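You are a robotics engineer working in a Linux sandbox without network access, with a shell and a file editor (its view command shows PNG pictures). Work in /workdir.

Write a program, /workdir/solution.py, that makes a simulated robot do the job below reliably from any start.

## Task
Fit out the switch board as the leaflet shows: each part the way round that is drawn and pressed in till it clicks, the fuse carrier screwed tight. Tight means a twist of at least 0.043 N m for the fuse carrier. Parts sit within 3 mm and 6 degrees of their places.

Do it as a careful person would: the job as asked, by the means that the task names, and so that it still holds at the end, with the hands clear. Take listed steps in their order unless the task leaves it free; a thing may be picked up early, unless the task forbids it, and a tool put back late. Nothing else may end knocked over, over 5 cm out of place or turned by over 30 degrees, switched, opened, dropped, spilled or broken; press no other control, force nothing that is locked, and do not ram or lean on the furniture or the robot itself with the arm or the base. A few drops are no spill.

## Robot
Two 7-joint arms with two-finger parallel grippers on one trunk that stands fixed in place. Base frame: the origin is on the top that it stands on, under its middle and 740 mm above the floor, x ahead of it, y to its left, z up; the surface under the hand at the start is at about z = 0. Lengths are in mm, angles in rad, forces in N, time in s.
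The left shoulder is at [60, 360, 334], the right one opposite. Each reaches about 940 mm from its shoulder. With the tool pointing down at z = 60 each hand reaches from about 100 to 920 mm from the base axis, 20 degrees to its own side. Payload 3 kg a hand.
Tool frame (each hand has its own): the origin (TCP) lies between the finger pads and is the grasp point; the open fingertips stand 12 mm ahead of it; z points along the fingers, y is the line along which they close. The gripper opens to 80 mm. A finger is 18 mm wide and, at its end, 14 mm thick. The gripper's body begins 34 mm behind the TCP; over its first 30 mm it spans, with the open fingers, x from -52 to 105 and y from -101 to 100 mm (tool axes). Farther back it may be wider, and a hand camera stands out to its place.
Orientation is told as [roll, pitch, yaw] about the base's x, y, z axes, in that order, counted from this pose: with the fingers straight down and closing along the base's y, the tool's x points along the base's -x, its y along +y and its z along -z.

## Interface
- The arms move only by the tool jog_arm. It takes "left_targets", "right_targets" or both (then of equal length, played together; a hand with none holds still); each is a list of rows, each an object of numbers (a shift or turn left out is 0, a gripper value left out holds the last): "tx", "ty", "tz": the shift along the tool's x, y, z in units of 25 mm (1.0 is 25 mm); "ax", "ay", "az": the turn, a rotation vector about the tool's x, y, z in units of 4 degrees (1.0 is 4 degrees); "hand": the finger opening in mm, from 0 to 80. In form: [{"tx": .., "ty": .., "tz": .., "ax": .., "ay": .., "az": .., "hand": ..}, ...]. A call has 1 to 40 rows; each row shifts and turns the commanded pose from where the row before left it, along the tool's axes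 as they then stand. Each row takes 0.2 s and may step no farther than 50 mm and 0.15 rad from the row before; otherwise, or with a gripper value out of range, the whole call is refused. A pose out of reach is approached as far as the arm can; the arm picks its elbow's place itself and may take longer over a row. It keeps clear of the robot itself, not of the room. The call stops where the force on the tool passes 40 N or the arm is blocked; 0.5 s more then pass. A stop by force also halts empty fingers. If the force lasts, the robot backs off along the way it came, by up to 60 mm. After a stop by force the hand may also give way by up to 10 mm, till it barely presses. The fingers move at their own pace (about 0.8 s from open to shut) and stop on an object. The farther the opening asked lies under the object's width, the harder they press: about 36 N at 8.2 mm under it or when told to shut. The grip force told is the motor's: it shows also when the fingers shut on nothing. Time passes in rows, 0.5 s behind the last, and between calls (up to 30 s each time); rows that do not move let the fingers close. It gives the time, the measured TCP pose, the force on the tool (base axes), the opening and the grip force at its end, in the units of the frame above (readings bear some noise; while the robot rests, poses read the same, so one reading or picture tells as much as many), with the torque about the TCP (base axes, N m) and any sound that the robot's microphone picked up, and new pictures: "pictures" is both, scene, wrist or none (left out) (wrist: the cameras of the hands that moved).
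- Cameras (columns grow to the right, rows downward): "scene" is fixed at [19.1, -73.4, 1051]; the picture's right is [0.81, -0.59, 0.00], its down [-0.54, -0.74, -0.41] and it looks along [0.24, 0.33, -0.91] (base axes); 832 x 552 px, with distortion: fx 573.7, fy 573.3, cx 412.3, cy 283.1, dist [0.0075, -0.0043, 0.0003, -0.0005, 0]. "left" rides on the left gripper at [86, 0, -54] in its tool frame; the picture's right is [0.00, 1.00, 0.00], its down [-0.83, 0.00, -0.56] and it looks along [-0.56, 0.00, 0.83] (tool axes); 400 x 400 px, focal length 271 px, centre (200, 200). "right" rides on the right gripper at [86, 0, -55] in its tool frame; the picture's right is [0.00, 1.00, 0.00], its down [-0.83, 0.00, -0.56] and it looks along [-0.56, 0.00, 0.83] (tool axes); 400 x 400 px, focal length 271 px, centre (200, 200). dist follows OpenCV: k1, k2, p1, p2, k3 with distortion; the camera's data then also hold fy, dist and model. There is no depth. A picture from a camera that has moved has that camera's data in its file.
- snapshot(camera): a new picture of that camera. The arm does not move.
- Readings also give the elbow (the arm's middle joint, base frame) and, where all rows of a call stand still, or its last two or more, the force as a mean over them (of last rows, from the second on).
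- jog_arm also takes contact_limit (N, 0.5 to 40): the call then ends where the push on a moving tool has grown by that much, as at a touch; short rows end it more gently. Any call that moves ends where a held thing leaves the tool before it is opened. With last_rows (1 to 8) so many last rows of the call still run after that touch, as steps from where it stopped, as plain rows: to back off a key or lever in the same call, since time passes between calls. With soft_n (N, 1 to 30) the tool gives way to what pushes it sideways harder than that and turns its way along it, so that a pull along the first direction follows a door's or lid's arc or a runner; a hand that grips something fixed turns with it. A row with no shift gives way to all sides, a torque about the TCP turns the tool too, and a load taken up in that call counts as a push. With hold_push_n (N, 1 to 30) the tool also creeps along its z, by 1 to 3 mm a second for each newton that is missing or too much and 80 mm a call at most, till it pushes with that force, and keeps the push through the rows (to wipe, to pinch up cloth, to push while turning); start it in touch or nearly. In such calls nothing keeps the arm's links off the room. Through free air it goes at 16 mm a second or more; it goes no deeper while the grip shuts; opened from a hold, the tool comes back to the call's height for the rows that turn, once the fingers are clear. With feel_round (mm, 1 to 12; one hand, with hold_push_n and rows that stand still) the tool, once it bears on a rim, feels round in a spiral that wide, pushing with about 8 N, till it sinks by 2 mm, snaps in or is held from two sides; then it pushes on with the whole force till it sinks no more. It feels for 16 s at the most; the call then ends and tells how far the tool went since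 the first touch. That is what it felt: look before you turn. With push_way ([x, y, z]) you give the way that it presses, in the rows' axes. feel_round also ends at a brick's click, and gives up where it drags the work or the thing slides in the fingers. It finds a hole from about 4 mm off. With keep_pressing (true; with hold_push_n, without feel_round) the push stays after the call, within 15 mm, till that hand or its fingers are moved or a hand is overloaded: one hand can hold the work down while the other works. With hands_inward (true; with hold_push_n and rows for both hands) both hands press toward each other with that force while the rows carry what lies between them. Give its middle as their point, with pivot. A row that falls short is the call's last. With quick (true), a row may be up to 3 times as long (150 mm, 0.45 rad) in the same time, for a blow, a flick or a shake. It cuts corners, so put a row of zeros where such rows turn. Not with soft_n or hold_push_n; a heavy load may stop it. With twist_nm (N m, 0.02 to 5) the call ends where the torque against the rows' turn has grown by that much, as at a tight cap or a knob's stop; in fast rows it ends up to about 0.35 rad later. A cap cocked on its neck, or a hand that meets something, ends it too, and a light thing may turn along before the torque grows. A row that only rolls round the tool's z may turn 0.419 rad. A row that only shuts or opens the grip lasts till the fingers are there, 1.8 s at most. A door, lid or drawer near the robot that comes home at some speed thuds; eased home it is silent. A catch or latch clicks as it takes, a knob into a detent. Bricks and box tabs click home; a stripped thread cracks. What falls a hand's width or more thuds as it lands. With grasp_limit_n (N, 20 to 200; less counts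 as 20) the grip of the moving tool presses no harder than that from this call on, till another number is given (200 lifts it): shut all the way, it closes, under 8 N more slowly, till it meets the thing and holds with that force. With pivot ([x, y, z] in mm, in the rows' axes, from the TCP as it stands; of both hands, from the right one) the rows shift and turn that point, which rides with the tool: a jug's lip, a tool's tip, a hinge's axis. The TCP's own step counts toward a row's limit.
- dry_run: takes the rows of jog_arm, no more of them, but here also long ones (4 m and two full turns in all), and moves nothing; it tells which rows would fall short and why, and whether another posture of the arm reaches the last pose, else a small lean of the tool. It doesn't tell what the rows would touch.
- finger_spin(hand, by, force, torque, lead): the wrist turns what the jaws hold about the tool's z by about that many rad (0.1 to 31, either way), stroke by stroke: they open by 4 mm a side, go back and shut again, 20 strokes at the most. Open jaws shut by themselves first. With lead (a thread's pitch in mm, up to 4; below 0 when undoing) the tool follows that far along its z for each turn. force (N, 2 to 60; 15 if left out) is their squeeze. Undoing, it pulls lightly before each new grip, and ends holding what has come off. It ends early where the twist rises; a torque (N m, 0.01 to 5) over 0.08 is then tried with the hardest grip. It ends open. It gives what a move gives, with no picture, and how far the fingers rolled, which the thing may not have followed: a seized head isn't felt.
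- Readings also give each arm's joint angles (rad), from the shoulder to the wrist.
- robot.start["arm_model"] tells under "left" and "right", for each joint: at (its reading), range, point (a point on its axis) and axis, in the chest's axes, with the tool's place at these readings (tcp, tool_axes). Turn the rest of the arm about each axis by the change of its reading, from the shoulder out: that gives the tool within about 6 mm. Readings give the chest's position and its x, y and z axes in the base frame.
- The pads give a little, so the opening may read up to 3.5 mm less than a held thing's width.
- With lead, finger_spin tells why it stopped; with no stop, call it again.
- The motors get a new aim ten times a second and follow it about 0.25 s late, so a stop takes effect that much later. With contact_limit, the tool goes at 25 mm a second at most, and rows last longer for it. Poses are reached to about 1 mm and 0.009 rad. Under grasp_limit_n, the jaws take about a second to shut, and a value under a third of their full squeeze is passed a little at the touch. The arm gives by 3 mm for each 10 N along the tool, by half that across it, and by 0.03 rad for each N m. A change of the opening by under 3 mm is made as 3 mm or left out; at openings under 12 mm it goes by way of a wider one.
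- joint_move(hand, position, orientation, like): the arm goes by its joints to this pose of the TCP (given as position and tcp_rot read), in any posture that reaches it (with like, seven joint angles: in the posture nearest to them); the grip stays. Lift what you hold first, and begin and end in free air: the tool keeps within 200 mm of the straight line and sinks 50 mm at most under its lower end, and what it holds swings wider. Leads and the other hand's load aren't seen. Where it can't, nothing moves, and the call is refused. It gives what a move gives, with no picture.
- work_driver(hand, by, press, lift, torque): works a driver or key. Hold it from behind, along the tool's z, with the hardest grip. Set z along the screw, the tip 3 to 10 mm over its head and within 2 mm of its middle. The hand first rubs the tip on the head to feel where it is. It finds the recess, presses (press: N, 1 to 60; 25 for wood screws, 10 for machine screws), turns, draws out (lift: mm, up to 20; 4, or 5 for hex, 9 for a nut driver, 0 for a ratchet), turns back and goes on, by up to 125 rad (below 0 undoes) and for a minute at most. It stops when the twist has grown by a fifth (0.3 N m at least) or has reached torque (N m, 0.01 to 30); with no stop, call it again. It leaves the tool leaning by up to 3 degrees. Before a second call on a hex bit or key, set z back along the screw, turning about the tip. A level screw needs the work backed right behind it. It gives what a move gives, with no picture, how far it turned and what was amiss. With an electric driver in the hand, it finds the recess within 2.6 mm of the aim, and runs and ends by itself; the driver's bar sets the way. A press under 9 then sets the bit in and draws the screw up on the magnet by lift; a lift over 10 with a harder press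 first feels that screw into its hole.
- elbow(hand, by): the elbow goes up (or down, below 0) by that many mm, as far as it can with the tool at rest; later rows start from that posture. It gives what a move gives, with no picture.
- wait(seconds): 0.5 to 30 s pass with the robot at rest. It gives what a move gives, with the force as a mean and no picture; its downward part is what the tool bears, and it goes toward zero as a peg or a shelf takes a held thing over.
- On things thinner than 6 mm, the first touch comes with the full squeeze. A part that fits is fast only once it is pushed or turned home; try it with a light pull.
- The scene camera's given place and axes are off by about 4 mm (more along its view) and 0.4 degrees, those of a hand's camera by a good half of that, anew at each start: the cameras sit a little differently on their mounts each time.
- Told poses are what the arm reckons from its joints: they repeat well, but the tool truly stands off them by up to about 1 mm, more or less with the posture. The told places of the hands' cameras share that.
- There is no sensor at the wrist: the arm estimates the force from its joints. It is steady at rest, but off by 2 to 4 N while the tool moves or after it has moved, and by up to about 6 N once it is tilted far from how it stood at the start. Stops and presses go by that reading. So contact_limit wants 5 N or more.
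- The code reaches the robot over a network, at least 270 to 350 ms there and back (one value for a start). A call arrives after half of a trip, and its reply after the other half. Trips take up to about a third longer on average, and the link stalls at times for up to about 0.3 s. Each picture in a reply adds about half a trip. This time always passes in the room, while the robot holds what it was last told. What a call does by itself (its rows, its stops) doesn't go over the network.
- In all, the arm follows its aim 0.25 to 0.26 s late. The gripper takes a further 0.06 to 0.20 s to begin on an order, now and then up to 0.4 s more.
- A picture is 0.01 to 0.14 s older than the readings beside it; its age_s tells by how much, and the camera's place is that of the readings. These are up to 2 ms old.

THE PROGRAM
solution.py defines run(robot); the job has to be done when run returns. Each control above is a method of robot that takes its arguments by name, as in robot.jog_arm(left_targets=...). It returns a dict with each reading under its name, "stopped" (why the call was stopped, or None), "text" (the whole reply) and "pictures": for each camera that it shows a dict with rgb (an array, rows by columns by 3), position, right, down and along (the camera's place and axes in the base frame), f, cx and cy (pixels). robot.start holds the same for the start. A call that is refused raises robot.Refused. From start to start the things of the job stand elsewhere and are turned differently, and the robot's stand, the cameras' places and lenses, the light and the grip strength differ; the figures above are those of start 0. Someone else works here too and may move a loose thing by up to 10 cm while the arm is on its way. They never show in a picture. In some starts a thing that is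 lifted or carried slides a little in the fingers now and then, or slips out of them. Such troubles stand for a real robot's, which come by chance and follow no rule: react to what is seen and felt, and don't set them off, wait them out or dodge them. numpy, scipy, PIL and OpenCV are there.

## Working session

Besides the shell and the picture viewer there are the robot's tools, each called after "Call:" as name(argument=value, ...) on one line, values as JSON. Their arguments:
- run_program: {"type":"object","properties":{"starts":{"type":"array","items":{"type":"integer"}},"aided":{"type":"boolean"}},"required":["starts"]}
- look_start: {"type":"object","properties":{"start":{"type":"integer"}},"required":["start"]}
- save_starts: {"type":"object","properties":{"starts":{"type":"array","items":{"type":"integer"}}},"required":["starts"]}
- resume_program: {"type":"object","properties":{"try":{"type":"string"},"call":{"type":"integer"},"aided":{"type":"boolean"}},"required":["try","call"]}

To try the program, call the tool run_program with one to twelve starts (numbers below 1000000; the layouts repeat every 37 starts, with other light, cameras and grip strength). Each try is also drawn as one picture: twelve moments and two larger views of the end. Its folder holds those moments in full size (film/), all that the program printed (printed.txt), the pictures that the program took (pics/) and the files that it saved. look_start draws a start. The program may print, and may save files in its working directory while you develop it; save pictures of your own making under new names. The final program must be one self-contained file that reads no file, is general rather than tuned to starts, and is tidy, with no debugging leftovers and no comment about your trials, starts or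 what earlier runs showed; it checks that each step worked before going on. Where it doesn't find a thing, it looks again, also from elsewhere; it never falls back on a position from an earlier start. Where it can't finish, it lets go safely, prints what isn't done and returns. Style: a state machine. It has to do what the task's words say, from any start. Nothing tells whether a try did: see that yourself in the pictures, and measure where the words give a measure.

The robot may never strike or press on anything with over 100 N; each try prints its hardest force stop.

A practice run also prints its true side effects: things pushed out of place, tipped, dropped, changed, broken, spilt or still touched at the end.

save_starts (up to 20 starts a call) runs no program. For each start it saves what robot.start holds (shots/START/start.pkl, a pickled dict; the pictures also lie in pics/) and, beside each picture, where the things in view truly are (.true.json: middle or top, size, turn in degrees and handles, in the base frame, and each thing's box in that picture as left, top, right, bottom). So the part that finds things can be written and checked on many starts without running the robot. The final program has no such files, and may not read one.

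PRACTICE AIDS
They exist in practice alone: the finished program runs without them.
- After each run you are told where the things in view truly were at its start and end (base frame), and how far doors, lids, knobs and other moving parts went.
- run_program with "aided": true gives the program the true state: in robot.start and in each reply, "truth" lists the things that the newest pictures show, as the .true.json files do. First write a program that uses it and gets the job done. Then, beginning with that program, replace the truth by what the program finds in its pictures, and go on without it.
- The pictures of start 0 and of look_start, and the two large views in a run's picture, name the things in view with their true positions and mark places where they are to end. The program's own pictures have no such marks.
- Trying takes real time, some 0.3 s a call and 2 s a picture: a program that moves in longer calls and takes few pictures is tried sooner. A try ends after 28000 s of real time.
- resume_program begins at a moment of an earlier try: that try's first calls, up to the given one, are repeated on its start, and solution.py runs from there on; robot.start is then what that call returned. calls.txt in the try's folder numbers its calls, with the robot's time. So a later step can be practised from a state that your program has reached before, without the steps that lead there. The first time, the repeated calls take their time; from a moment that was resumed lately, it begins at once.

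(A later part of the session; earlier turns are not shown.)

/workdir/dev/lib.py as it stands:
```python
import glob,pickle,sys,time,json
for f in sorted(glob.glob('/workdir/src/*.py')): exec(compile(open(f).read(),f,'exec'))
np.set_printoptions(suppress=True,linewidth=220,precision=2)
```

```bash
cd /workdir && cat src/35_motion.py
```

```text
def clearance(centres, radii, obstacles, floor=0.0):
    """The least free space round each set of balls."""
    free = centres[..., 2] - radii - floor
    low, high = centres.reshape(-1, 3).min(0), centres.reshape(-1, 3).max(0)
    for obstacle in obstacles:
        if obstacle.distance((low + high) / 2) < norm(high - low) / 2 + radii.max() + 40:
            free = np.minimum(free, obstacle.distance(centres) - radii)
    return free.min(-1)


def ball_clearance(centres, radii, others, other_radii):
    squares = ((centres ** 2).sum(-1)[..., None] + (others ** 2).sum(-1)[..., None, :]
               - 2 * centres @ others.swapaxes(-1, -2))
    return (np.sqrt(np.maximum(squares, 0)) - radii[:, None] - other_radii).min((-1, -2))


def placed(poses, balls):
    return balls[:, :3] @ poses[..., :3, :3].swapaxes(-1, -2) + poses[..., None, :3, 3]


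# ----------------------------------------------------------------------------
# Moving a hand
# ----------------------------------------------------------------------------

class Setback(Exception):
    """A step did not work; the state machine looks again, round a place if one is given, and plans anew."""

    def __init__(self, message, place=None):
        super().__init__(message)
        self.place = place


class Missing(Setback):
    """A part is nowhere to be seen; the whole bench is searched again."""


TOUCH = 7.0
TWIST, LEAD = 0.06, 1.0
IN_FINGERS = (3, 0.4, 3, 0.01, 0.12, 0.01)


def rows_for(step, stride):
    """The rows of jog_arm that make a straight shift and an even turn."""
    count = min(int(max(norm(step[:3]) / stride, norm(step[3:]) / 0.1)) + 1, 40)
    shifts = Rotation.from_rotvec(-np.outer(np.arange(count), step[3:]) / count).apply(step[:3] / count)
    return [dict(zip(("tx", "ty", "tz", "ax", "ay", "az"), np.r_[s / 25, step[3:] / count / (4 * DEG)].tolist()))
            for s in shifts]


class Hand:
    """One arm with its gripper and camera."""

    OWN_BALLS = 5

    def __init__(self, name, arm, robot, readings, room):
        self.name, self.arm, self.robot, self.readings, self.room = name, arm, robot, readings, room
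        self.side = np.sign(arm.shoulder[1])
        self.partner = None
        self.mount, self.bench = np.eye(4), None
        self.load, self.grip, self.width = None, None, 0.0
        self.sounds, self.snags, self.chance = "", [], np.random.default_rng(0)
        self.parked = self.home(55 * DEG, 330, 450, 0.4) if self.side > 0 else self.home(-12 * DEG, 310, 450)

    def home(self, bearing, radius, height, shoulder=None):
        """An easy posture with the fingers down, if asked with the first joint near a given angle."""
        pose = shift(*self.arm.shoulder[:2], height) @ turn(Z, bearing) @ shift(radius) @ DOWN
        postures = self.arm.postures(pose[None])[0]
        costs = self.arm.strain(postures)
        return postures[np.nanargmin(costs if shoulder is None else costs + 2 * abs(postures[:, 0] - shoulder))]

    def reading(self, key):
        return np.array(self.readings[f"{self.name}_{key}"], float)

    @property
    def pose(self):
        pose = shift(*self.reading("position"))
        pose[:3, :3] = Rotation.from_euler("xyz", self.reading("tcp_rot")).as_matrix()
        return pose @ DOWN

    @property
    def joints(self):
        return self.reading("joint angles")

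    @property
    def opening(self):
        return float(self.reading("gripper_width"))

    def balls(self):
        balls = hand_balls(self.opening)
        return balls if self.load is None else np.vstack([balls, load_balls(self.load.shape, self.grip)])

    def call(self, control, **arguments):
        reply = getattr(self.robot, control)(**arguments)
        self.readings.update(reply)
        self.sounds += str(reply.get("heard", ""))
        return reply

    # Planning

    def body_clearance(self, joints, balls, obstacles, partner_joints):
        """Free space round the arm's links, and between this arm, its own shoulder and the other arm."""
        arm, other, own = self.arm, self.partner.arm, self.OWN_BALLS
        links = arm.balls(joints)
        hand = placed(arm.tool_poses(joints), balls)
        other_hand = np.array([(0, y, -60, 50) for y in (-65, 0, 65)] + [(75, 0, -62, 38), (0, 0, -150, 65), (0, 0, 0, 35)])
        others = np.vstack([other.balls(partner_joints[None])[0],
                            placed(other.tool_poses(partner_joints[None])[0], other_hand)])
        other_radii = np.r_[other.ball_radius, other_hand[:, 3]]
        return np.min([clearance(links[:, own:], arm.ball_radius[own:], obstacles),
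                       ball_clearance(hand, balls[:, 3], links[:, :own], arm.ball_radius[:own]) - 8,
                       ball_clearance(np.hstack([links, hand]), np.r_[arm.ball_radius, balls[:, 3]],
                                      others, other_radii) - 18], 0)

    def reach(self, paths, balls, ignore=(), wanted=8.0):
        """Cost and first posture for each short path of tool poses; inf where it can't be done."""
        paths, obstacles = np.asarray(paths), self.room.obstacles(ignore)
        costs, postures = np.full(len(paths), np.inf), np.zeros((len(paths), 7))
        if not len(paths):
            return costs, postures
        free = clearance(placed(paths, balls), balls[:, 3], obstacles, floor=-wanted).min(1)
        free[(placed(paths, balls)[..., 2] - balls[:, 3]).min((1, 2)) < 0] = -1
        chosen = np.flatnonzero(free > 0)
        if not len(chosen):
            return costs, postures
        every = self.arm.postures(paths[chosen, 0])
        strain = self.arm.strain(every) + sum(3.0 * (abs(every - snag).max(-1) < 0.35) for snag in self.snags)
        family = (3 * np.arange(4)[:, None] + np.sign(np.round(self.arm.SWINGS / 0.7))).ravel()
        best = np.array([np.where(family == f, strain, np.inf).argmin(1) for f in np.unique(family)]).T
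        row, column = np.nonzero(np.isfinite(np.take_along_axis(strain, best, 1)))
        path, first, cost = chosen[row], every[row, best[row, column]], strain[row, best[row, column]]
        joints = first
        for k in range(paths.shape[1]):
            if k and len(path):
                joints = self.arm.follow(joints, paths[path, k])
                cost = np.maximum(cost, self.arm.strain(joints))
            path, first, joints, cost = (a[np.isfinite(cost)] for a in (path, first, joints, cost))
            if len(path) and k in (0, paths.shape[1] - 1):
                spare = self.body_clearance(joints, balls, obstacles, self.partner.parked)
                cost = cost + np.where(spare > 0, np.maximum(0, 1 - spare / 25) / 2, np.inf)
        cost = cost + 2 * np.maximum(0, 1 - free[path] / wanted) + 0.08 * abs(first - self.joints).max(1)
        for i in np.argsort(-cost):
            costs[path[i]], postures[path[i]] = cost[i], first[i]
        return costs, postures

    def headroom(self, joints):
        """For rows of joint angles: the tool's places, the free space round the arm and the hand's height."""
        poses, balls = self.arm.tool_poses(joints), self.balls()
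        obstacles = self.room.obstacles() + [Obstacle(sheet.pose, sheet.half, 15) for sheet in self.room.leaflets]
        centres = placed(poses, balls)
        free = np.minimum(clearance(centres, balls[:, 3], obstacles),
                          self.body_clearance(joints, balls, obstacles, self.partner.joints))
        return poses[:, :3, 3], free, (centres[..., 2] - balls[:, 3]).min(1)

    def leg_is_free(self, start, end):
        """Whether a straight move in joint space keeps clear, high and near the straight line."""
        share = np.linspace(0, 1, int(abs(end - start).max() / 0.06) + 3)[:, None]
        places, free, lowest = self.headroom(start + (end - start) * share)
        covered = share[:, 0] * abs(end - start).max()
        needed = np.minimum(min(free[0], 8.0) - 3 + 40 * covered, min(free[-1], 8.0) - 3 + 40 * covered[::-1])
        line = places[0] + (places[-1] - places[0]) * share
        return ((free >= np.minimum(needed, 24)).all() and lowest.min() > min(lowest[0], lowest[-1], 75) - 8
                and norm(places - line).max() < 150 and places[:, 2].min() > min(places[0, 2], places[-1, 2]) - 35)

    def waypoints(self, joints):
        """Postures above, behind and outside this one, by which a way may lead."""
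        pose = self.arm.tool_poses(joints[None])[0]
        outward = pose[:3, 3] - self.arm.shoulder
        bearing = np.arctan2(outward[1], outward[0])
        level = shift(*(np.clip(norm(outward[:2]), 380, 480) * unit(outward[:2]) - outward[:2]))
        poses = np.array([raised(pose, 70), raised(pose @ shift(z=-90), 70), raised(level @ pose, 60),
                          raised(level @ pose, 190)])
        every = self.arm.postures(poses)
        cost = self.arm.strain(every) + np.nan_to_num(norm(every - joints))
        points = [q[c.argmin()] for q, c in zip(every, cost) if np.isfinite(c.min())]
        wrist = np.clip(joints[6], self.arm.low[6] + 0.2, self.arm.high[6] - 0.2)
        homes = [np.r_[self.home(bearing, 400, height)[:6], wrist] for height in (220, 340)]
        return points + homes + [self.between(points[-1], homes[-1])] * bool(points)

    def between(self, start, end):
        """The posture midway between two, with the tool brought midway between their poses."""
        poses, middle = self.arm.tool_poses(np.array([start, end])), (start + end) / 2
        joints = self.arm.follow(middle[None], moved(poses[0], twist(*poses) / 2)[None])
        return joints[0] if np.isfinite(self.arm.strain(joints)[0]) else middle

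    def scattered(self, postures, count):
        """Postures in the open, drawn round and between the given ones."""
        pairs = self.chance.choice(postures, (20 * count + 1, 2))
        joints = pairs[:, 0] + (pairs[:, 1] - pairs[:, 0]) * self.chance.random((len(pairs), 1))
        joints = np.clip(joints + self.chance.normal(0, 0.2, joints.shape), self.arm.low + 0.15, self.arm.high - 0.15)
        places, free, lowest = self.headroom(joints)
        pointing_down = self.arm.tool_poses(joints)[:, 2, 2] < -0.4
        return joints[(free > 40) & (lowest > 110) & (places[:, 0] < 510) & pointing_down][:count]

    def shortest_way(self, nodes):
        """The postures that lead from the first node to the second, or None."""
        trails, done = [(0.0, [0])], set()
        while trails:
            trails.sort(key=lambda trail: -trail[0] - abs(nodes[trail[1][-1]] - nodes[1]).max())
            length, trail = trails.pop()
            last = trail[-1]
            if last in done or (last and not self.leg_is_free(nodes[trail[-2]], nodes[last])):
                continue
            if last == 1:
                return [nodes[i] for i in trail[1:]]
            done.add(last)
            trails += [(length + 0.4 + abs(node - nodes[last]).max(), trail + [i])
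                       for i, node in enumerate(nodes) if i not in done]
        return None

    def route(self, goal):
        start = self.joints
        if self.leg_is_free(start, goal):
            return [goal]
        stops = np.array([self.between(start, goal), self.home(0, 400, 380), *self.waypoints(start), *self.waypoints(goal)])
        _, free, lowest = self.headroom(stops)
        stops = list(stops[(free > 20) & (lowest > 75)])
        for count in (0, 25, 50):
            way = self.shortest_way([start, goal, *stops, *self.scattered([start, goal, *stops], count)])
            if way is not None:
                return way
        raise Setback(f"the {self.name} arm has no free way")

    # Moving

    def travel(self, goal, pose=None):
        """Goes through free air to a posture, whose tool pose may be given exactly."""
        self.snags.append(goal)
        for joints in self.route(goal):
            self.swing(joints, pose if joints is goal else None)
        self.snags.pop()

    def swing(self, joints, pose=None, halvings=2):
        """One straight leg in joint space, in shorter pieces if the robot refuses it whole."""
        aim = self.arm.tool_poses(joints[None])[0] if pose is None else pose
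        angles = Rotation.from_matrix((aim @ DOWN)[:3, :3]).as_euler("xyz")
        try:
            reply = self.call("joint_move", hand=self.name, position=aim[:3, 3].tolist(), orientation=angles.tolist(),
                              like=joints.tolist())
        except self.robot.Refused as refusal:
            if not halvings:
                self.relax()
                raise Setback(f"the {self.name} arm refused a move: {refusal}")
            self.swing((self.joints + joints) / 2, None, halvings - 1)
            return self.swing(joints, pose, halvings - 1)
        self.check_load()
        if reply["stopped"]:
            raise Setback(f"the {self.name} arm was stopped: {reply['stopped']}", self.pose[:3, 3])

    def relax(self):
        """Brings the joints away from their ends."""
        joints = np.clip(self.joints, self.arm.low + 0.08, self.arm.high - 0.08)
        if abs(joints - self.joints).max() > 0.05:
            self.slide(self.arm.tool_poses(joints[None])[0], contact_limit=TOUCH)

    def park(self):
        if abs(self.parked - self.joints).max() > 0.2:
            self.travel(self.parked)

    def jog(self, rows, **options):
        return self.call("jog_arm", **{f"{self.name}_targets": rows}, **options)

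    def slide(self, goal, stride=15.0, **options):
        """A short straight move; tells whether it got there."""
        self.jog(rows_for(twist(self.pose, goal), stride), **options)
        return gap(self.pose, goal) < 3.5

    def feel_to(self, goal, stride):
        """Moves till the hand is there or has been stopped twice by a touch; tells whether it got there."""
        return any(self.slide(goal, stride, contact_limit=TOUCH) for _ in range(2))

    def ease(self, goal, toward):
        """A short straight move that must touch nothing."""
        arrived = self.feel_to(goal, 5.0)
        self.check_load()
        if not arrived:
            raise Setback(f"the {self.name} hand touched something on its way to {toward}", goal[:3, 3])

    def settle(self, goal):
        """Takes up what a move has left over."""
        for _ in range(2):
            if gap(self.pose, goal) > 0.7:
                self.slide(goal)

    def lower(self, most):
        """Sinks till the load stands on something."""
        self.slide(raised(self.pose, -most), max(1.5, most / 30), contact_limit=5)

    def upright(self, point):
        """The pose at a point with the fingers straight down, turned as they are now."""
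        closing = unit(self.pose[:3, 1] * (1, 1, 0))
        return frame(np.cross(closing, -Z), closing, -Z, point)

    def withdraw(self, distance):
        self.slide(self.pose @ shift(z=-distance))

    def press(self, limit, steps=16):
        """Pushes along the fingers, step by step, till something snaps in or the limit is reached, and eases off."""
        aim, force = self.pose, np.zeros(3)
        for _ in range(steps):
            if self.snapped or -force[2] > limit or norm(force) > 34:
                break
            step = np.r_[np.clip(0.1 * force[:2], -0.6, 0.6), 3.0 if -force[2] < 15 else 1.5, 0, 0, 0]
            stopped = self.jog(rows_for(step, 5.0))["stopped"]
            aim, force = self.pose if stopped else moved(aim, step), self.reading("force") @ self.pose[:3, :3]
        self.jog(rows_for(twist(aim, self.pose), 5.0))

    def spin(self, angle):
        """Screws what lies between the fingers; tells how far it went and whether the twist rose to its measure."""
        reply = self.call("finger_spin", hand=self.name, by=angle, force=15.0, torque=TWIST,
                          lead=float(np.sign(angle)) * LEAD)
        return abs(reply["fingers rolled"]), "twist" in str(reply["stopped"])

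    @property
    def snapped(self):
        return "snap" in self.sounds or "click" in self.sounds

    def set_fingers(self, opening, **options):
        if abs(opening - self.opening) > 1:
            self.jog([{"hand": float(opening)}], **options)

    # Holding

    def close_on(self, thing, width, slack=4.0):
        """Shuts the fingers and takes the thing as the load if they stop at its width."""
        self.set_fingers(0)
        if not -slack < self.opening - width < 2.5:
            found = self.opening
            self.set_fingers(min(max(found, width) + 10, OPEN))
            raise Setback(f"the fingers met {found:.0f} mm where the {thing.kind} has {width:.0f}")
        self.load, self.grip, self.width = thing, inv(self.pose) @ thing.pose, self.opening
        span = apply(self.grip, thing.shape.corners)[:, 1]
        self.grip[1, 3] -= (span.min() + span.max()) / 2 * (thing.kind not in ("back box", "board"))

    def check_load(self):
        if self.load is not None and self.opening < self.width - 8:
            thing, self.load = self.load, None
            raise Setback(f"the {thing.kind} slipped out of the fingers", self.pose[:3, 3])

    def let_go(self, spare=10.0):
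        self.set_fingers(min(self.opening + spare, OPEN))
        thing, self.load = self.load, None
        thing.pose = self.pose @ self.grip
        return thing

    # Looking

    def look(self):
        return View(self, self.robot.snapshot(camera=self.name)["pictures"][self.name]).behind_fingers()

    def measure_grip(self, view):
        """Finds how the load has shifted in the fingers and, if its face is in sight, which way round it is."""
        load = self.load

        def fitted(x, z, tilt):
            guess = view.tool @ shift(x, 0, z) @ turn(Y, tilt * DEG) @ self.grip
            return fit(load.shape, guess, [view], IN_FINGERS, view.tool, backdrop=None)

        pose, support = fitted(0, 0, 0)
        if support < 0.55:
            slips = itertools.product((0, -4, 4), (0, -5, 5, 10), (0, -8, 8, -17, 17))
            pose, support = max((fitted(*slip) for slip in slips), key=lambda result: result[1])
        if support < 0.35:
            return False
        load.pose = pose
        if self.grip[2, 2] < -0.7:
            self.room.read_face(load, view)
        self.grip = inv(view.tool) @ load.pose
        return True

    def behind_load(self, view):
        if self.load is None:
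            return view
        return view.behind(*[apply(view.tool @ self.grip, points) for points, _ in self.load.shape.solids])
```

```bash
cd /workdir && cat src/40_plan.py
```

```text
# ----------------------------------------------------------------------------
# The leaflet's steps, and the grips that serve them
# ----------------------------------------------------------------------------

class Step:
    """One part and its seat, in the frame of the box."""

    def __init__(self, kind, column=0.0, row=0.0, height=0.0, depth=BODY, turns=1):
        self.kind, self.depth = kind, depth
        self.seats = [shift(column * PITCH, row * ROW, DECK + height) @ turn(Z, 2 * np.pi * k / turns)
                      for k in range(turns)]


STEPS = [Step("grid plate", depth=RIM, turns=2),
         *[Step("white switch", column, 1) for column in (-2.5, -1.5, -0.5, 0.5)],
         Step("fan regulator", 2, 1),
         Step("socket", -2, -1),
         Step("red switch", -0.5, -1),
         Step("pilot lamp", 0.5, -1, turns=2),
         Step("fuse holder", 1.5, -1),
         Step("charging port", 2.5, -1, turns=2),
         Step("fuse carrier", 1.5, -1, height=FLANGE + 1.5, depth=21.5, turns=12),
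         Step("knob", 2, 1, height=FLANGE + 1, depth=10.0, turns=12)]


def board(steps):
    """The shape of the box with the parts of these steps on it."""
    solids = list(SHAPES["back box"].solids)
    for step in steps:
        hidden = -PLATE_THICK if step.kind == "grid plate" else 0
        solids += [(apply(step.seats[0], points), paint) for points, paint in SHAPES[step.kind].solids
                   if points[:, 2].max() > hidden]
    return Shape(solids, spacing=3.0)


class Way(collections.namedtuple("Way", "cost thing hand grip width posture purpose goal spare", defaults=[None] * 7 + [()])):
    """How a thing is to be taken, what is to be done with it next, where it may go and what space it has to spare."""

    def __lt__(self, other):
        return self.cost < other.cost

    def __bool__(self):
        return bool(np.isfinite(self.cost))


NO_WAY = Way(np.inf)
HOVER = 70.0
SPARE = 14.0
CAP, KNOB = 16.0, 27.0
BAR = 2 * ROW - SLOT
TILTS = (0, -8, 8, -16, 16, -24, 24, -31, 33, 43, 53)
MEETINGS = [shift(x, y, z) for z in (130, 180) for x in (420, 380, 340) for y in (0, -70, 90)]


def front_grips(kind):
    """The part's poses in the tool frame with which it can be fitted, and its width there."""
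    if kind == "grid plate":
        return [inv(shift(s * PITCH / 2, 0, 1) @ turn(Z, yaw) @ DOWN) for s in (-1, 1) for yaw in (0, np.pi)], BAR
    if kind == "knob":
        return [inv(shift(z=13) @ turn(Z, yaw * DEG) @ DOWN) for yaw in range(0, 360, 30)], KNOB
    if kind == "fuse carrier":
        return [inv(shift(z=18) @ turn(Z, yaw * DEG) @ DOWN) for yaw in range(0, 360, 30)], CAP
    return [inv(shift(z=12.5) @ turn(Z, yaw) @ DOWN) for yaw in (0, np.pi)], FLANGE_LENGTH


def extent(shape, axis):
    return abs(axis) @ (shape.high - shape.low)


def from_above(point, closing, tilt=0.0, tips=2.0):
    """The tool's pose that closes along a level line over a point, with its fingertips at a given height."""
    closing = unit(closing * (1, 1, 0))
    height = tips + FINGERTIP * np.cos(tilt) + 9 * abs(np.sin(tilt))
    return frame(np.cross(closing, -Z), closing, -Z, (*point[:2], height)) @ turn(Y, tilt)


def side_grip(kind, pose):
    """For a part that lies on its side: the grip that leaves its face to the other hand, and its width there."""
    closing = np.cross(Z, pose[:3, 2])
    if kind == "fuse carrier":
        return inv(from_above(apply(pose, (0, 0, -3)), closing)) @ pose, CAP
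    across = abs(closing @ pose[:3, 0]) > 0.7
    width = extent(SHAPES[kind], X) - 3 if across else BODY_LENGTH
    point = apply(pose, (0, 0, -12.5))
    return inv(from_above(point, closing, tips=max(point[2] - 9, 2))) @ pose, width


def taking_grip(kind, side):
    """The front grip with which the other hand takes a part out of a side grip, and its width there."""
    toward = unit(inv(side)[:3, 2] * (1, 1, 0))
    if kind != "fuse carrier":
        toward = np.round(toward)
    grips, width = front_grips(kind)
    grip = inv(frame(toward, np.cross(-Z, toward), -Z, inv(grips[0])[:3, 3]))
    return grip, width if kind == "fuse carrier" else extent(SHAPES[kind], grip[1, :3])


def carrying_grips(thing):
    """(doubt, grip, width) for carrying a thing to another place, the least doubtful first."""
    if thing.kind in ("grid plate", "board"):
        return [(0, grip @ shift(z=-DECK * (thing.kind == "board")), BAR) for grip in front_grips("grid plate")[0]]
    if thing.kind == "back box":
        return [(0, inv(turn(Z, k * np.pi / 2) @ shift((PLATE_SIZE[k % 2] - WALL) / 2, 0, BOX_HEIGHT - 8)
                        @ turn(Z, yaw * DEG) @ DOWN), WALL) for k in range(4) for yaw in (-90, 90)]
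    pose, grips = thing.pose, []
    bulk = apply(pose, thing.shape.bulk)
    heading = np.arctan2(*pose[1::-1, 2 if abs(pose[2, 2]) < 0.5 else 0])
    for yaw in range(0, 360, 15):
        closing, beside = turn(Z, heading + yaw * DEG)[:3, :2].T
        span, breadth = apply(pose, thing.shape.corners) @ closing, bulk @ beside
        skew = 0 if yaw % 90 == 0 or thing.kind == "knob" else 2 + abs(np.sin(2 * yaw * DEG))
        for offset, depth, tilt in itertools.product((0, -0.25, 0.25), (18, 11), TILTS):
            point = (closing * (span.min() + np.ptp(span) / 2)
                     + beside * (breadth.min() + np.ptp(breadth) * (0.5 + offset)))
            tool = from_above(point, closing, tilt * DEG, max(bulk[:, 2].max() - depth, 2))
            doubt = skew + abs(tilt) / 50 + 2 * abs(offset) + (18 - depth) / 12
            grips.append((doubt, inv(tool) @ pose, 4 * np.ceil(np.ptp(span) / 4)))
    return sorted(grips, key=lambda grip: grip[0])


def approach(tool):
    """The short path to a grasp or a seat."""
    return [tool @ shift(z=-HOVER), tool @ shift(z=-HOVER / 3), tool]


class Planner:
    """Weighs which thing is taken next, by which hand and how, and where it goes."""

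    def __init__(self, room, hands):
        self.room, self.hands, self.site = room, hands, None

    def grasp_costs(self, hand, thing, poses, grips, width):
        """Costs and postures for taking a thing from poses, or leaving it there, with these grips."""
        paths = [approach(pose @ inv(grip)) for pose, grip in zip(poses, grips)]
        return hand.reach(paths, hand_balls(min(width + SPARE, OPEN)), ignore=[thing])

    def seating(self, hand, step, grip):
        """Cost, posture and seat for fitting a part that is held so."""
        balls = np.vstack([hand_balls(54), load_balls(SHAPES[step.kind], grip)])
        paths = [approach(self.room.base.pose @ seat @ inv(grip)) for seat in step.seats]
        costs, postures = hand.reach(paths, balls, self.room.things)
        costs[1:] += 0.5 * (len(step.seats) == 2 and step.kind != "grid plate")
        return costs.min(), postures[costs.argmin()], step.seats[costs.argmin()]

    def meeting(self, giver, kind, side, taking):
        """Cost, postures and the part's pose for a handover, both hands leaning to their own sides."""
        lean = turn(Z, -giver.side * np.pi / 2) @ DOWN @ turn(Y, -45 * DEG) @ side
        poses = [place @ lean for place in MEETINGS]
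        given, giving = giver.reach([[pose @ inv(side), pose @ inv(side) @ shift(z=-HOVER)] for pose in poses],
                                    hand_balls(OPEN), wanted=25)
        taken, taking = giver.partner.reach([approach(pose @ inv(taking)) for pose in poses], hand_balls(OPEN), wanted=25)
        costs = given + taken + [pose[2, 3] / 200 + sum(
            thing.obstacle().distance(pose[:3, 3] * (1, 1, 0) + 30 * Z) < 50
            for thing in self.room.things if thing.kind in BIG_PARTS) for pose in poses]
        best = costs.argmin()
        return costs[best], giving[best], taking[best], poses[best]

    def direct(self, step, thing, poses):
        """For each pose of a part, the best way to its seat."""
        best = [NO_WAY] * len(poses)
        for hand in self.hands:
            if poses[0][2, 2] > 0.9:
                (grips, width), purpose = front_grips(thing.kind), State.INSERT
                ways = [(grip, self.seating(hand, step, grip)[0]) for grip in grips]
            elif poses[0][2, 2] > -0.5:
                (grip, width), purpose = side_grip(thing.kind, poses[0]), State.HAND_OVER
                taking, _ = taking_grip(thing.kind, grip)
                ways = [(grip, min(self.seating(hand.partner, step, taking)[0], 4.0)
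                         + (4 if abs(taking[1, 1]) < 0.9 and thing.kind != "fuse carrier" else 0))]
            else:
                continue
            for grip, later in ways:
                if np.isfinite(later):
                    costs, postures = self.grasp_costs(hand, thing, poses, [grip] * len(poses), width)
                    best = [min(old, Way(cost + later, thing, hand, grip, width, posture, purpose))
                            for old, cost, posture in zip(best, costs, postures)]
        return best

    def pickups(self, thing):
        """The best ways to lift a thing from where it lies."""
        ways, grips = [], carrying_grips(thing)
        for start in range(0, len(grips), 130):
            if ways and min(ways).cost < grips[start][0] + 0.6:
                break
            some = sorted(grips[start:start + 130], key=lambda grip: grip[2])
            for width, group in itertools.groupby(some, key=lambda grip: grip[2]):
                doubts, alike, _ = zip(*group)
                for hand in self.hands:
                    costs, postures = self.grasp_costs(hand, thing, [thing.pose] * len(alike), alike, width)
                    ways += [Way(cost, thing, hand, grip, width, posture, State.SET_DOWN)
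                             for cost, grip, posture in zip(costs + doubts, alike, postures) if np.isfinite(cost)]
        return sorted(ways)[:6]

    def free_poses(self, thing, rest, obstacles):
        """Poses on the bench with the most room round them, those between the arms first."""
        cell = 10
        xs, ys = np.arange(100, 620, cell), np.arange(-340, self.room.edge, cell)
        points = np.stack(np.broadcast_arrays(xs[:, None], ys, 10.0), -1)
        room = np.float32(np.min([obstacle.distance(points) for obstacle in obstacles], 0))
        points = points[(points[..., 0] > 190) & (points[..., 0] < 520)]
        poses = []
        for yaw in range(0, 360, 45 if thing.kind in BIG_PARTS else 30):
            pose = rested(thing.shape, turn(Z, yaw * DEG) @ rest, (0, 0))
            outline = points[:, None] + apply(pose, load_balls(thing.shape, np.eye(4))[:, :3])
            free = sample(room, (outline[..., 1::-1] - (ys[0], xs[0])) / cell).min(1) - 14
            merit = np.where(free > 4, np.minimum(free, 60) - 0.08 * norm(points - (370, 40, 10)), -np.inf)
            for _ in range(6):
                if np.isfinite(merit.max()):
                    place = points[merit.argmax()]
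                    poses.append(shift(*place[:2]) @ pose)
                    merit[norm(points - place) < 60] = -np.inf
        return poses

    def board_costs(self, poses):
        """How awkward the seats are to reach and the carrier to turn, with the box at each of these poses."""
        poses = np.array(poses)
        balls, spin = hand_balls(CAP + 8), np.array(STEPS[-2].seats) @ inv(front_grips("fuse carrier")[0][0])
        free = clearance(placed(poses[:, None] @ spin, balls), balls[:, 3], self.room.leaflets).min(1)
        worst = np.where(free > 8, 0.0, np.inf)
        for step in self.room.steps:
            grips, left = front_grips(step.kind)[0][:4], np.isfinite(worst)
            paths = [approach(raised(pose, 5) @ step.seats[0] @ inv(grip)) for pose in poses[left] for grip in grips]
            costs = [hand.reach(paths, hand_balls(54), self.room.things)[0] for hand in self.hands]
            worst[left] = np.maximum(worst[left], np.min(costs, 0).reshape(-1, len(grips)).min(1))
        return worst

    def loose_parts(self):
        return [thing for thing in self.room.things if thing.kind in SMALL_PARTS and thing.kind != "fuse stand"]

    def in_the_way(self, pose):
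        """The loose parts that lie where the box would stand at this pose."""
        site = Obstacle.between(SHAPES["back box"].low, SHAPES["back box"].high, pose=pose)
        return [part for part in self.loose_parts() if site.distance(part.obstacle().corners()).min() < 8]

    def destinations(self, thing, rest, spare):
        """Poses at which a thing may be left, and what each costs from there on."""
        room = self.room
        poses = self.free_poses(thing, rest, room.obstacles([thing]) + list(spare))
        if thing is room.base:
            if thing in room.things:
                poses += self.free_poses(thing, rest, room.obstacles([thing] + self.loose_parts()) + list(spare))
            elif not self.in_the_way(self.site):
                poses.append(self.site)
            return poses, self.board_costs(poses) + [0.7 * len(self.in_the_way(pose)) for pose in poses] if poses else []
        step = next(step for step in room.steps if step.kind == thing.kind)
        return poses, np.minimum([way.cost for way in self.direct(step, thing, poses)], 30) if poses else []

    def detour(self, thing, spare=()):
        """The best way to carry a thing to a better place."""
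        starts = self.pickups(thing)
        poses, later = self.destinations(thing, thing.pose, spare) if starts else ([], [])
        ways = [NO_WAY]
        for way in starts if poses else []:
            costs = self.grasp_costs(way.hand, thing, poses, [way.grip] * len(poses), way.width)[0] + later
            ways.append(way._replace(cost=way.cost + 1 + costs.min(), goal=poses[costs.argmin()], spare=spare))
        return min(ways)

    def move_board(self):
        """The way to carry the board to a better place, or first a part that lies there."""
        way = self.detour(self.room.base)
        if not way:
            return self.make_room(self.room.base)
        self.site, spare = way.goal, [Obstacle.between((-100, -90, 0), (100, 90, 60), 10, way.goal)]
        return min([self.detour(part, spare) for part in self.in_the_way(way.goal)], default=way)

    def make_room(self, thing):
        """The way to carry off a neighbour that keeps the hands from a thing, the culprit first if there is one."""
        room, spare = self.room, [Obstacle(shift(*thing.middle), (0, 0, 0), 150)]
        fixed = [thing] + [other for other in room.things if other.kind == "fuse stand"] + [room.base] * (room.done > 1)
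        distances = {other: thing.obstacle().distance(other.obstacle().corners()).min() + 200 * (other is room.base)
                     for other in room.things if other not in fixed and other.obstacle().distance(thing.middle) < 190}
        near = sorted(distances, key=distances.get)
        for other in itertools.chain((other for other in near if self.frees(thing, [other])), near):
            way = self.detour(other, spare)
            if way:
                self.site = way.goal
                return way
        return NO_WAY

    def frees(self, thing, others, base=None):
        """Whether a thing can be lifted well once others are gone, if given with another shape on the box."""
        things, shape = self.room.things, self.room.base.shape
        self.room.things, self.room.base.shape = [each for each in things if each not in others], base or shape
        ways = self.pickups(thing)
        self.room.things, self.room.base.shape = things, shape
        return bool(ways) and ways[0].cost < (4 if base is None else 3)

    def preparation(self):
        """While the board is bare: the way to move it if it stands badly, or a part that it would shut in."""
        room, finished = self.room, board(STEPS[:-2])
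        if self.board_costs([room.base.pose])[0] > 3:
            return self.move_board()
        loose = [thing for thing in room.things if thing is not room.base and thing.kind != "fuse stand"]
        for thing in self.loose_parts():
            if room.base.obstacle().distance(thing.middle) < 170 and not self.frees(thing, loose, finished):
                way = self.detour(thing)
                way = way if way.cost < 7 else self.make_room(thing) or way
                if way:
                    return way
        return NO_WAY

    def next_way(self, parts):
        """The best way to bring one of these parts nearer to its seat."""
        way = min(self.direct(self.room.steps[0], thing, [thing.pose])[0] for thing in parts)
        if way.cost > 3.5:
            way = min(way, *[self.detour(thing) for thing in parts])
        return way or min(self.make_room(thing) for thing in parts)

    def viewpoint(self, hands, place, distances, side):
        """Cost, hand, posture and pose for a free look at a place, if possible from a given side."""
        poses = np.array([shift(*place) @ turn(Z, yaw * DEG) @ DOWN @ turn(Y, tilt * DEG) @ shift(z=-distance)
                          for distance in distances for tilt in (0, -20) for yaw in range(0, 360, 30)])
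        eyes = (poses @ CAMERA)[:, :3, 3]
        extra = 2.0 * norm(eyes - place) / min(distances)
        extra += [5 * any(screen.hides(place[None], eye)[0] for screen in self.room.screens()
                          if screen.distance(place) > 0) for eye in eyes]
        extra -= 3 * unit(eyes - place) @ side
        options = []
        for hand in hands:
            costs, postures = hand.reach(poses[:, None], hand.balls(), wanted=25)
            costs += extra + 0.3 * abs(postures - hand.joints).max(1)
            options.append((costs.min(), hand, postures[costs.argmin()], poses[costs.argmin()]))
        return min(options, key=lambda option: option[0])
```

```bash
cd /workdir && cat dev/trace.py dev/mk.py dev/show.py dev/data.py dev/ed.py; python3 dev/show.py 026_start2 400 | cut -c1-200 | head -90
```

```text
# ---- development tracing ----
import pickle, io, base64, zlib, time, traceback
np.set_printoptions(suppress=True, linewidth=200, precision=2)
G = globals()
class _P(pickle.Pickler):
    def persistent_id(s, o):
        if isinstance(o, _R): return 'robot'
        if isinstance(o, State): return 'state ' + o.name
        if isinstance(o, type) and G.get(o.__name__) is o: return 'cls ' + o.__name__
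        if isinstance(o, Shape):
            for k, v in SHAPES.items():
                if v is o: return 'shape ' + k
        if isinstance(o, dict) and 'rgb' in o: return 'none'
class _U(pickle.Unpickler):
    robot = None
    def persistent_load(s, p):
        a, _, b = p.partition(' ')
        return {'robot': lambda: s.robot, 'state': lambda: State[b], 'cls': lambda: G[b], 'shape': lambda: SHAPES[b], 'none': lambda: None}[a]()
def dumps(o):
    f = io.BytesIO(); _P(f).dump(o); return zlib.compress(f.getvalue())
def loads(b, robot=None):
    u = _U(io.BytesIO(zlib.decompress(b))); u.robot = robot; return u.load()
class _R:
    def __init__(s, robot): s.r, s.n, s.start, s.Refused, s.truth, s.state, s.looks, s.saves, s.clock = robot, 0, robot.start, robot.Refused, None, '', [], {}, 0
    def __getattr__(s, name):
        def call(**kw):
            r = getattr(s.r, name)(**kw)
            s.n += 1
            s.truth = r.get('truth'); s.clock = r.get('clock', s.clock)
            if name == 'joint_move' and abs(np.array(r[kw['hand'] + '_joint angles']) - kw['like']).max() > 0.25: print('   #%d POSTURE' % s.n, np.array(kw['like']), r[kw['hand'] + '_joint angles'])
            if name != 'snapshot':
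                odd = {k: v for k, v in r.items() if 'joints allow' not in k and not k.startswith('stopped') and k not in ('text', 'stops so far', 'pictures', 'truth', 'clock', 'stopped') and not k.startswith(('left_', 'right_', 'chest', 'stopped in'))}
                if odd or r.get('stopped') or 'hold_push_n' in kw or name not in ('jog_arm', 'joint_move'):
                    h = kw.get('hand') or ('left' if 'left_targets' in kw else 'right')
                    print('   #%d' % s.n, name, str(r.get('stopped'))[:90], odd, 'F', r.get(h + '_force'), 'w', r.get(h + '_gripper_width'))
            return r
        return call
import builtins
TRACE = io.StringIO()
def print(*a, **k): builtins.print(*a, **k, file=TRACE)
def true_near(robot, p):
    T = [t for t in robot.truth or [] if norm(np.array(t['centre']) - p) < 25]
    return [(t['name'], (np.array(t['centre']) - p).round(1).tolist(), t['yaw'], t.get('tilt')) for t in T]
def install(job, R):
    look, follow, grip = Hand.look, Thing.follow, Hand.measure_grip
    def _look(h):
        v = look(h)
        R.looks.append(dict(n=R.n, hand=h.name, state=R.state, pose=h.pose, opening=h.opening, mount=h.mount, bench=h.bench, truth=R.truth,
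                            load=h.load and h.load.kind, grip=h.grip, step=job.room.steps and job.room.steps[0].kind, done=job.room.done))
        return v
    def _follow(t, views, *a, **k):
        p = t.pose; n0 = len(FITS); ok = follow(t, views, *a, **k); d = twist(p, t.pose)
        if R.state in ('FETCH', 'INSERT', 'VERIFY', 'PRESS') or not ok: print('   #%d follow' % R.n, t.kind, ok, np.array(FITS[n0:]), (t.pose - p)[:3, 3], '%.1f' % (norm(d[3:]) / DEG), true_near(R, t.middle) if VERBOSE else '')
        return ok
    def _grip(h, *a, **k):
        p = h.grip; n0 = len(FITS); r = grip(h, *a, **k); d = twist(np.eye(4), h.grip @ inv(p))
        print('   #%d grip' % R.n, np.array(FITS[n0:] if len(FITS) - n0 < 4 else [FITS[n0], max(FITS[n0:]), FITS[-1]]), (h.grip - p)[:3, 3], d[3:] / DEG)
        return r
    f0, t0 = G['fit'], G['tell_apart']
    def _fit(*a, **k):
        r = f0(*a, **k); FITS.append(r[1]); return r
    def _tell(*a, **k):
        r = t0(*a, **k); FITS.append(-max(x[1] for x in r.values())); return r
    G['fit'], G['tell_apart'] = _fit, _tell
    Hand.look, Thing.follow, Hand.measure_grip = _look, _follow, _grip
    for st in State:
        if st is State.END: continue
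        def wrap(fn, st=st):
            def go(self):
                R.state = st.name; R.saves[R.n, st.name] = dumps(self); c = time.process_time(); n0 = len(FITS)
                if st is not State.CHOOSE: print('#%d %.0fs %s %s' % (R.n, R.clock, st.name, self.step.kind if self.room.steps else ''))
                if STOP and (st.name, self.room.done) == STOP: return State.END
                out = fn(self)
                if st is State.CHOOSE and out is State.FETCH:
                    w = self.way; print('   way %.1f' % w.cost, w.thing.kind, w.thing.middle.round(), w.hand.name, w.purpose.name, 'tilt %.0f' % (np.arccos(min(1, -(w.thing.pose @ inv(w.grip))[2, 2])) / DEG), 'w', w.width, 'cpu %.1f' % (time.process_time() - c))
                if st is State.HAND_OVER: print('   fits', np.array(FITS[n0:]))
                if st in (State.SURVEY, State.LOOK_AROUND):
                    print('   things', '; '.join('%s%s %d,%d' % (t.kind, '!' if t.sure else '', *t.middle[:2]) for t in self.room.things), 'clutter', len(self.room.clutter))
                return out
            return go
        setattr(Job, st.name.lower(), wrap(getattr(Job, st.name.lower())))
FITS, VERBOSE = [], True
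def Job_fresh(job, R): return [Hand(h.name, h.arm, R, h.readings, job.room).parked for h in job.hands]
def run(robot):
    R = _R(robot)
    if RESUME:
        R.n, first, blob = RESUME
        job = loads(base64.b64decode(blob), R); job.hands[0].readings.update(robot.start)
        for h, f in zip(job.hands, Job_fresh(job, R)): h.parked = f
    else:
        job, first = Job(R), 'RISE'
    install(job, R)
    if first != 'RISE': Job.rise = lambda self: State[first]
    try:
        HOOK(job, R) if HOOK else job.work()
    except Exception:
        traceback.print_exc(); print(traceback.format_exc()[-900:])
    finally:
        R.saves[R.n, 'LAST'] = dumps(job)
        pickle.dump((R.looks, R.saves), open('log.pkl', 'wb'))
        print('END #%d %.0fs fitted %d cpu %.0f' % (R.n, R.clock, job.room.done, time.process_time()))
        open('trace.txt', 'w').write(TRACE.getvalue()); builtins.print(TRACE.getvalue().splitlines()[-1])
"""mk.py [stop=STATE,n] [resume=run,call,STATE] [hook=file]"""
import sys,glob,pickle,base64
a=dict(x.split('=') for x in sys.argv[1:])
s=''.join(open(f).read() for f in sorted(glob.glob('/workdir/src/*.py')))+open('/workdir/dev/trace.py').read()
stop=a.get('stop'); s+='STOP = %r\n'%((stop.split(',')[0],int(stop.split(',')[1])) if stop else None,)
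res=None
if 'resume' in a:
    run,n,st=a['resume'].split(','); saves=pickle.load(open(glob.glob(f'/workdir/runs/{run}*/log.pkl')[0],'rb'))[1]
    res=(int(n),st,base64.b64encode(saves[int(n),st]).decode())
s+='RESUME = %r\nHOOK = None\n'%(res,)
if 'hook' in a: s+=open(a['hook']).read()
open('/workdir/solution.py','w').write(s); compile(s,'solution.py','exec')
"""show.py run [from [to]] : condensed trace; -v for all lines"""
import sys,glob,re
v='-v' in sys.argv; a=[x for x in sys.argv[1:] if x!='-v']
lo=int(a[1]) if len(a)>1 else 0; hi=int(a[2]) if len(a)>2 else 1e9
for f in sorted(glob.glob(f'/workdir/runs/{a[0]}*/printed.txt')):
    print('==',f.split('/')[-2]); n=0; out=[]; seq=[]; f=f.replace('printed','trace') if glob.glob(f.replace('printed','trace')) else f
    for l in open(f):
        l=l.rstrip(); m=re.match(r'\s*#(\d+)',l); n=int(m[1]) if m else n
        if not lo<=n<=hi: continue
        if v: out.append(re.sub(r' +',' ',re.sub(r'\[\(.*','',l))[:190]); continue
        m=re.match(r'#\d+ \d+s (\w+) ?(.*)',l)
        if m: seq.append(m[1][0]+m[1][1].lower()+(':'+m[2].split()[-1][:4] if m[1]=='VERIFY' and m[2] else '')); continue
        odd=not l.startswith(' ') or 'POSTURE' in l or 'passed its limit' in l or ('False' in l and 'follow' in l) or 'out of reach' in l or 'felt' in l or ('pressed' in l and 'snap' not in l) or 'left the' in l or 'NOTE' in l
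        if odd:
            if seq: out.append('  '+' '.join(seq)); seq=[]
            out.append('#%d '%n+re.sub(r' +',' ',re.sub(r'\[\(.*','',l))[:170])
    if seq: out.append('  '+' '.join(seq))
    print('\n'.join(out))
import pickle,sys; sys.path.insert(0,'dev')
from sheet import *
exec(open('dev/lib.py').read())
exec(open('dev/trace.py').read().split('import builtins')[0])
NM={'socket module':'socket','regulator knob':'knob','wooden back box':'back box'}
def true_pose(t):
    n=NM.get(t['name'],t['name']); sh=SHAPES[n]
    return n,shift(*t['centre'])@turn(Z,t['yaw']*DEG)@turn(Y,-t['tilt']*DEG)@shift(*-sh.middle)
def truths(r): return [true_pose(t) for t in r['truth'] if NM.get(t['name'],t['name']) in SHAPES]
np.set_printoptions(precision=2,suppress=True,linewidth=220)
class H:
    def __init__(s,name): s.name=name; s.mount=np.eye(4); s.bench=np.array([4.4,.25,-.28])
class Run:
    """Views and saved job states of a traced run."""
    def __init__(s,name):
        s.dir=glob.glob(f'runs/{name}*')[0]; looks,s.saves=pickle.load(open(s.dir+'/log.pkl','rb')); s.looks={r['n']:r for r in looks}
        last=s.job(max(s.saves)[0]); s.hands={h.name:h for h in last.hands}
    def job(s,n,state=None): return loads(s.saves[max(k for k in s.saves if k[0]<=n and state in (None,k[1]))])
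    def view(s,n):
        r=s.looks[n]; h=H(r['hand']); h.pose,h.opening=r['pose'],r['opening']; h.mount,h.bench=s.hands[h.name].mount,s.hands[h.name].bench
        f=sorted(glob.glob(f"{s.dir}/pics/*t.png"),key=lambda f:int(f.split('/')[-1].split('_')[0]))[-len(s.looks):][sorted(s.looks).index(n)]; pic=json.load(open(f[:-3]+'json')); pic['rgb']=cv2.imread(f)[...,::-1]
        v=View(h,pic).behind_fingers(); v.raw=pic['rgb']; v.rec=r; return v
def overlay(sh,T,v,size=320,reach=2,backdrop='table',pad=10):
    P,d,w,_=find_edges(sh,T,v,reach,backdrop); px=v.project(P); a=np.clip(v.project(apply(T,sh.corners)),0,400)
    m=(a.min(0)+a.max(0))/2; s=size/(np.ptp(a,axis=0).max()+pad); A=np.array([[s,0,size/2-m[0]*s],[0,s,size/2-m[1]*s]])
    im=cv2.warpAffine(np.uint8(255*(np.clip(v.image,0,255)/255)**.7),A,(size,size),flags=cv2.INTER_CUBIC)
    for q,dd,ww in zip(px@A[:,:2].T+A[:,2],d,w): cv2.circle(im,tuple(int(round(a)) for a in q),1,(0,255,255) if abs(dd)<.8 and ww>.1 else (255,0,255),-1)
    return im
def sub(path, old, new, count=1):
    path='/workdir/src/'+[f for f in __import__('os').listdir('/workdir/src') if f.startswith(path)][0] if '/' not in path else path
    s=open(path).read(); assert old in s,(path,old); open(path,'w').write(s.replace(old,new,count))
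def cut(path, start, end, new):
    """replace from start (inclusive) to end (exclusive)"""
    path='/workdir/src/'+[f for f in __import__('os').listdir('/workdir/src') if f.startswith(path)][0]
    s=open(path).read(); i=s.index(start); j=s.index(end,i+1) if end else len(s); open(path,'w').write(s[:i]+new+s[j:])
== 026_start2
  Ve:swit Fe Ha Se
#441 Traceback (most recent call last):
#441 StopIteration
#441 
#441 END #441 806s fitted 8 cpu 42
```

```bash
cd /workdir && python3 dev/show.py 026_start2 410 -v; python3 dev/show.py 026_start5 455 -v; python3 dev/show.py 026
```

```text
== 026_start2
 #412 jog_arm None {'heard': 'snap'} F [-1.1, -2.7, 14.8] w 45.1
 pressed [ 0.31 0.19 -0.35 0. -0. 0. ] snap
#415 756s VERIFY red switch
 #416 follow board True [0.67] [-0.35 0.71 0.18] 0.1 
 seen 0.5233160621761658 [-0.22 0.23 0.9 -0. -0. 0. ] True
 way 0.9 pilot lamp [ 498. -190. 11.] left HAND_OVER tilt 0 w 40.0 cpu 0.0
#416 756s FETCH pilot lamp
 #422 follow pilot lamp True [ 0.78 -0.9 ] [ 1.98 -0.23 0.22] 0.1 
 #424 follow pilot lamp True [ 0.8 -0.87] [-0.19 0.12 -0.06] 0.1 
#427 781s HAND_OVER pilot lamp
 #431 grip [0.75] [ 1.41 0.14 -0.96] [ 0.06 3.02 -0.04]
 #441 grip [ 0.72 -0.35] [-0.73 -0.04 0.28] [ 0.12 0.73 -0.26]
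 fits [ 0.75 0.92 0.79 0.72 -0.35]
#441 806s SET_DOWN pilot lamp
Traceback (most recent call last):
 File "solution.py", line 2177, in run
 HOOK(job, R) if HOOK else job.work()
 ~~~~~~~~^^
 File "solution.py", line 1739, in work
 state = getattr(self, state.name.lower())()
 File "solution.py", line 2155, in go
 out = fn(self)
 File "solution.py", line 1890, in set_down
 poses, later = self.planner.destinations(thing, self.rest, self.way.spare)
 ~~~~~~~~~~~~~~~~~~~~~~~~~^^^^^^^^^^^^^^^^^^^^^^^^^^^^^^^^^^
 File "solution.py", line 1622, in destinations
 step = next(step for step in room.steps if step.kind == thing.kind)
StopIteration

END #441 806s fitted 8 cpu 42
== 026_start5
 #456 jog_arm stopped in row 11 (right hand): the force on the tool changed by as much as was asked; the {} F [-0.1, -1.2, 0.2] w 0.0
 #459 jog_arm None {'heard': 'snap'} F [-3.4, -4.3, 12.9] w 0.0
 pressed again 1.5928540835987377 snap
#461 906s VERIFY red switch
 #462 follow board True [0.69] [-0.1 -0.2 0.24] 0.1 
 seen 0.5544041450777202 [ 0.47 0.02 -0.5 -0. 0. 0. ] True
 way 0.8 pilot lamp [372. 69. 11.] left HAND_OVER tilt 0 w 40.0 cpu 0.0
#462 906s FETCH pilot lamp
 #468 follow pilot lamp True [ 0.72 -0.93] [-0.54 0.89 -0.23] 0.1 
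 #470 follow pilot lamp True [ 0.63 -0.88] [ 0.11 0.18 -0.12] 0.2 
#473 930s HAND_OVER pilot lamp
 #475 grip [0.73] [0.7 0.07 0.05] [ 0.09 2.81 -0.07]
 #485 grip [ 0.71 -0.41] [ 0.03 -0.49 0.37] [-0.02 -0.58 0.1 ]
 fits [ 0.73 0.94 0.91 0.71 -0.41]
#485 951s SET_DOWN pilot lamp
Traceback (most recent call last):
 File "solution.py", line 2177, in run
 HOOK(job, R) if HOOK else job.work()
 ~~~~~~~~^^
 File "solution.py", line 1739, in work
 state = getattr(self, state.name.lower())()
 File "solution.py", line 2155, in go
 out = fn(self)
 File "solution.py", line 1890, in set_down
 poses, later = self.planner.destinations(thing, self.rest, self.way.spare)
 ~~~~~~~~~~~~~~~~~~~~~~~~~^^^^^^^^^^^^^^^^^^^^^^^^^^^^^^^^^^
 File "solution.py", line 1622, in destinations
 step = next(step for step in room.steps if step.kind == thing.kind)
StopIteration

END #485 951s fitted 8 cpu 72
== 026_start1
  Ri Su Fe In Ve:plat Fe Ha In Ve:swit Fe Ha In Ve:swit Fe Ha In Ve:swit Fe Ha In Ve:swit Fe In Ve:regu Fe Se Fe In
#279  pressed [-0.03 0.49 -0.41 -0. -0. -0. ]
  Ve:sock Fe Ha In
#324  pressed [-0.68 -0.35 1.05 -0. 0. 0. ]
  Ve:swit Pr Ve:swit Fe Ha In Ve:lamp Fe Ha In
#416  #416 POSTURE [ 0.34 0.01 0.09 2.65 -0. 0.48 0.5 ] [0.812, 0.012, -0.384, 2.642, 0.012, 0.487, 0.489]
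  Ve:hold Fe Se Fe Ha In Ve:port Fe Se Fe Ha In Sc Ve:carr Fe Fe In Ve:knob Fi
#574 END #576 1104s fitted 13 cpu 47
== 026_start2
  Ri Su Fe In Ve:plat Fe Ha In Ve:swit Fe Se Fe Ha In
#138  pressed [-0.05 -0.36 1.09 -0. -0. -0. ]
  Ve:swit Pr Ve:swit Fe Se Fe Ha In Ve:swit Fe Se Fe Ha In Ve:swit Fe Fe Se Fe In Ve:regu Fe Se Fe In Ve:sock Fe Se Fe Ha In Ve:swit Fe Ha Se
#441 Traceback (most recent call last):
#441 StopIteration
#441 
#441 END #441 806s fitted 8 cpu 42
== 026_start3
  Ri Su Fe In
#40  #40 POSTURE [ 0.98 -0.02 -0.3 2.74 -0. 0.42 -0.84] [0.703, -0.023, -0.014, 2.744, 0.009, 0.421, -0.843]
#51  #51 jog_arm stopped in row 1 (left hand): the force on the tool passed its limit at 40 N (the readings {'heard': 'snap'} F [2.2, -0.5, -1.4] w 33.1
  Ve:plat Fe Ha In Ve:swit Fe Ha In Ve:swit Fe Ha In Ve:swit Fe Se Fe Ha In Ve:swit Fe Se Fe In Ve:regu Fe In
#287  pressed [ 0.34 0.29 0.62 0.01 -0. -0. ]
  Ve:sock Fe Se Fe Ha In Ve:swit Fe Ha In Ve:lamp Fe Ha In Ve:hold Fe Se Fe Ha In Ve:port Fe Se Fe Ha In Sc Ve:carr Fe Se Fe In
#600  felt [ 1.72 -0.07 -1.78 -0. -0. 0.01]
  Ve:knob Fi
#610 END #612 1165s fitted 13 cpu 48
== 026_start5
  Ri Su Fe Se Fe Se Fe Se Fe
#79  #79 follow charging port False [ 1. -0.11] [0. 0. 0.] 0.0 
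  Se Fe In Ve:plat Fe Ha In Ve:swit Fe Se Fe Ha In Ve:swit Fe Se Fe Ha In Ve:swit Fe Se Fe Ha In Ve:swit Fe In Ve:regu Fe Se Fe In
#383  felt [-1.83 -8.72 1.25 -0.01 0. 0.03]
#383  pressed [-2.02 -8.64 0.28 -0.01 0.01 0.04]
  Ve:sock
#394  #394 follow board False [0.36] [0. 0. 0.] 0.0 
#394 VERIFY: the board is not where it was
  Re Lo Ve:sock Fe Ha In
#435  pressed [-0.09 0. 0.8 -0. 0.01 0. ]
  Ve:swit Pr Ve:swit Fe Ha Se
#485 Traceback (most recent call last):
#485 StopIteration
#485 
#485 END #485 951s fitted 8 cpu 72
```

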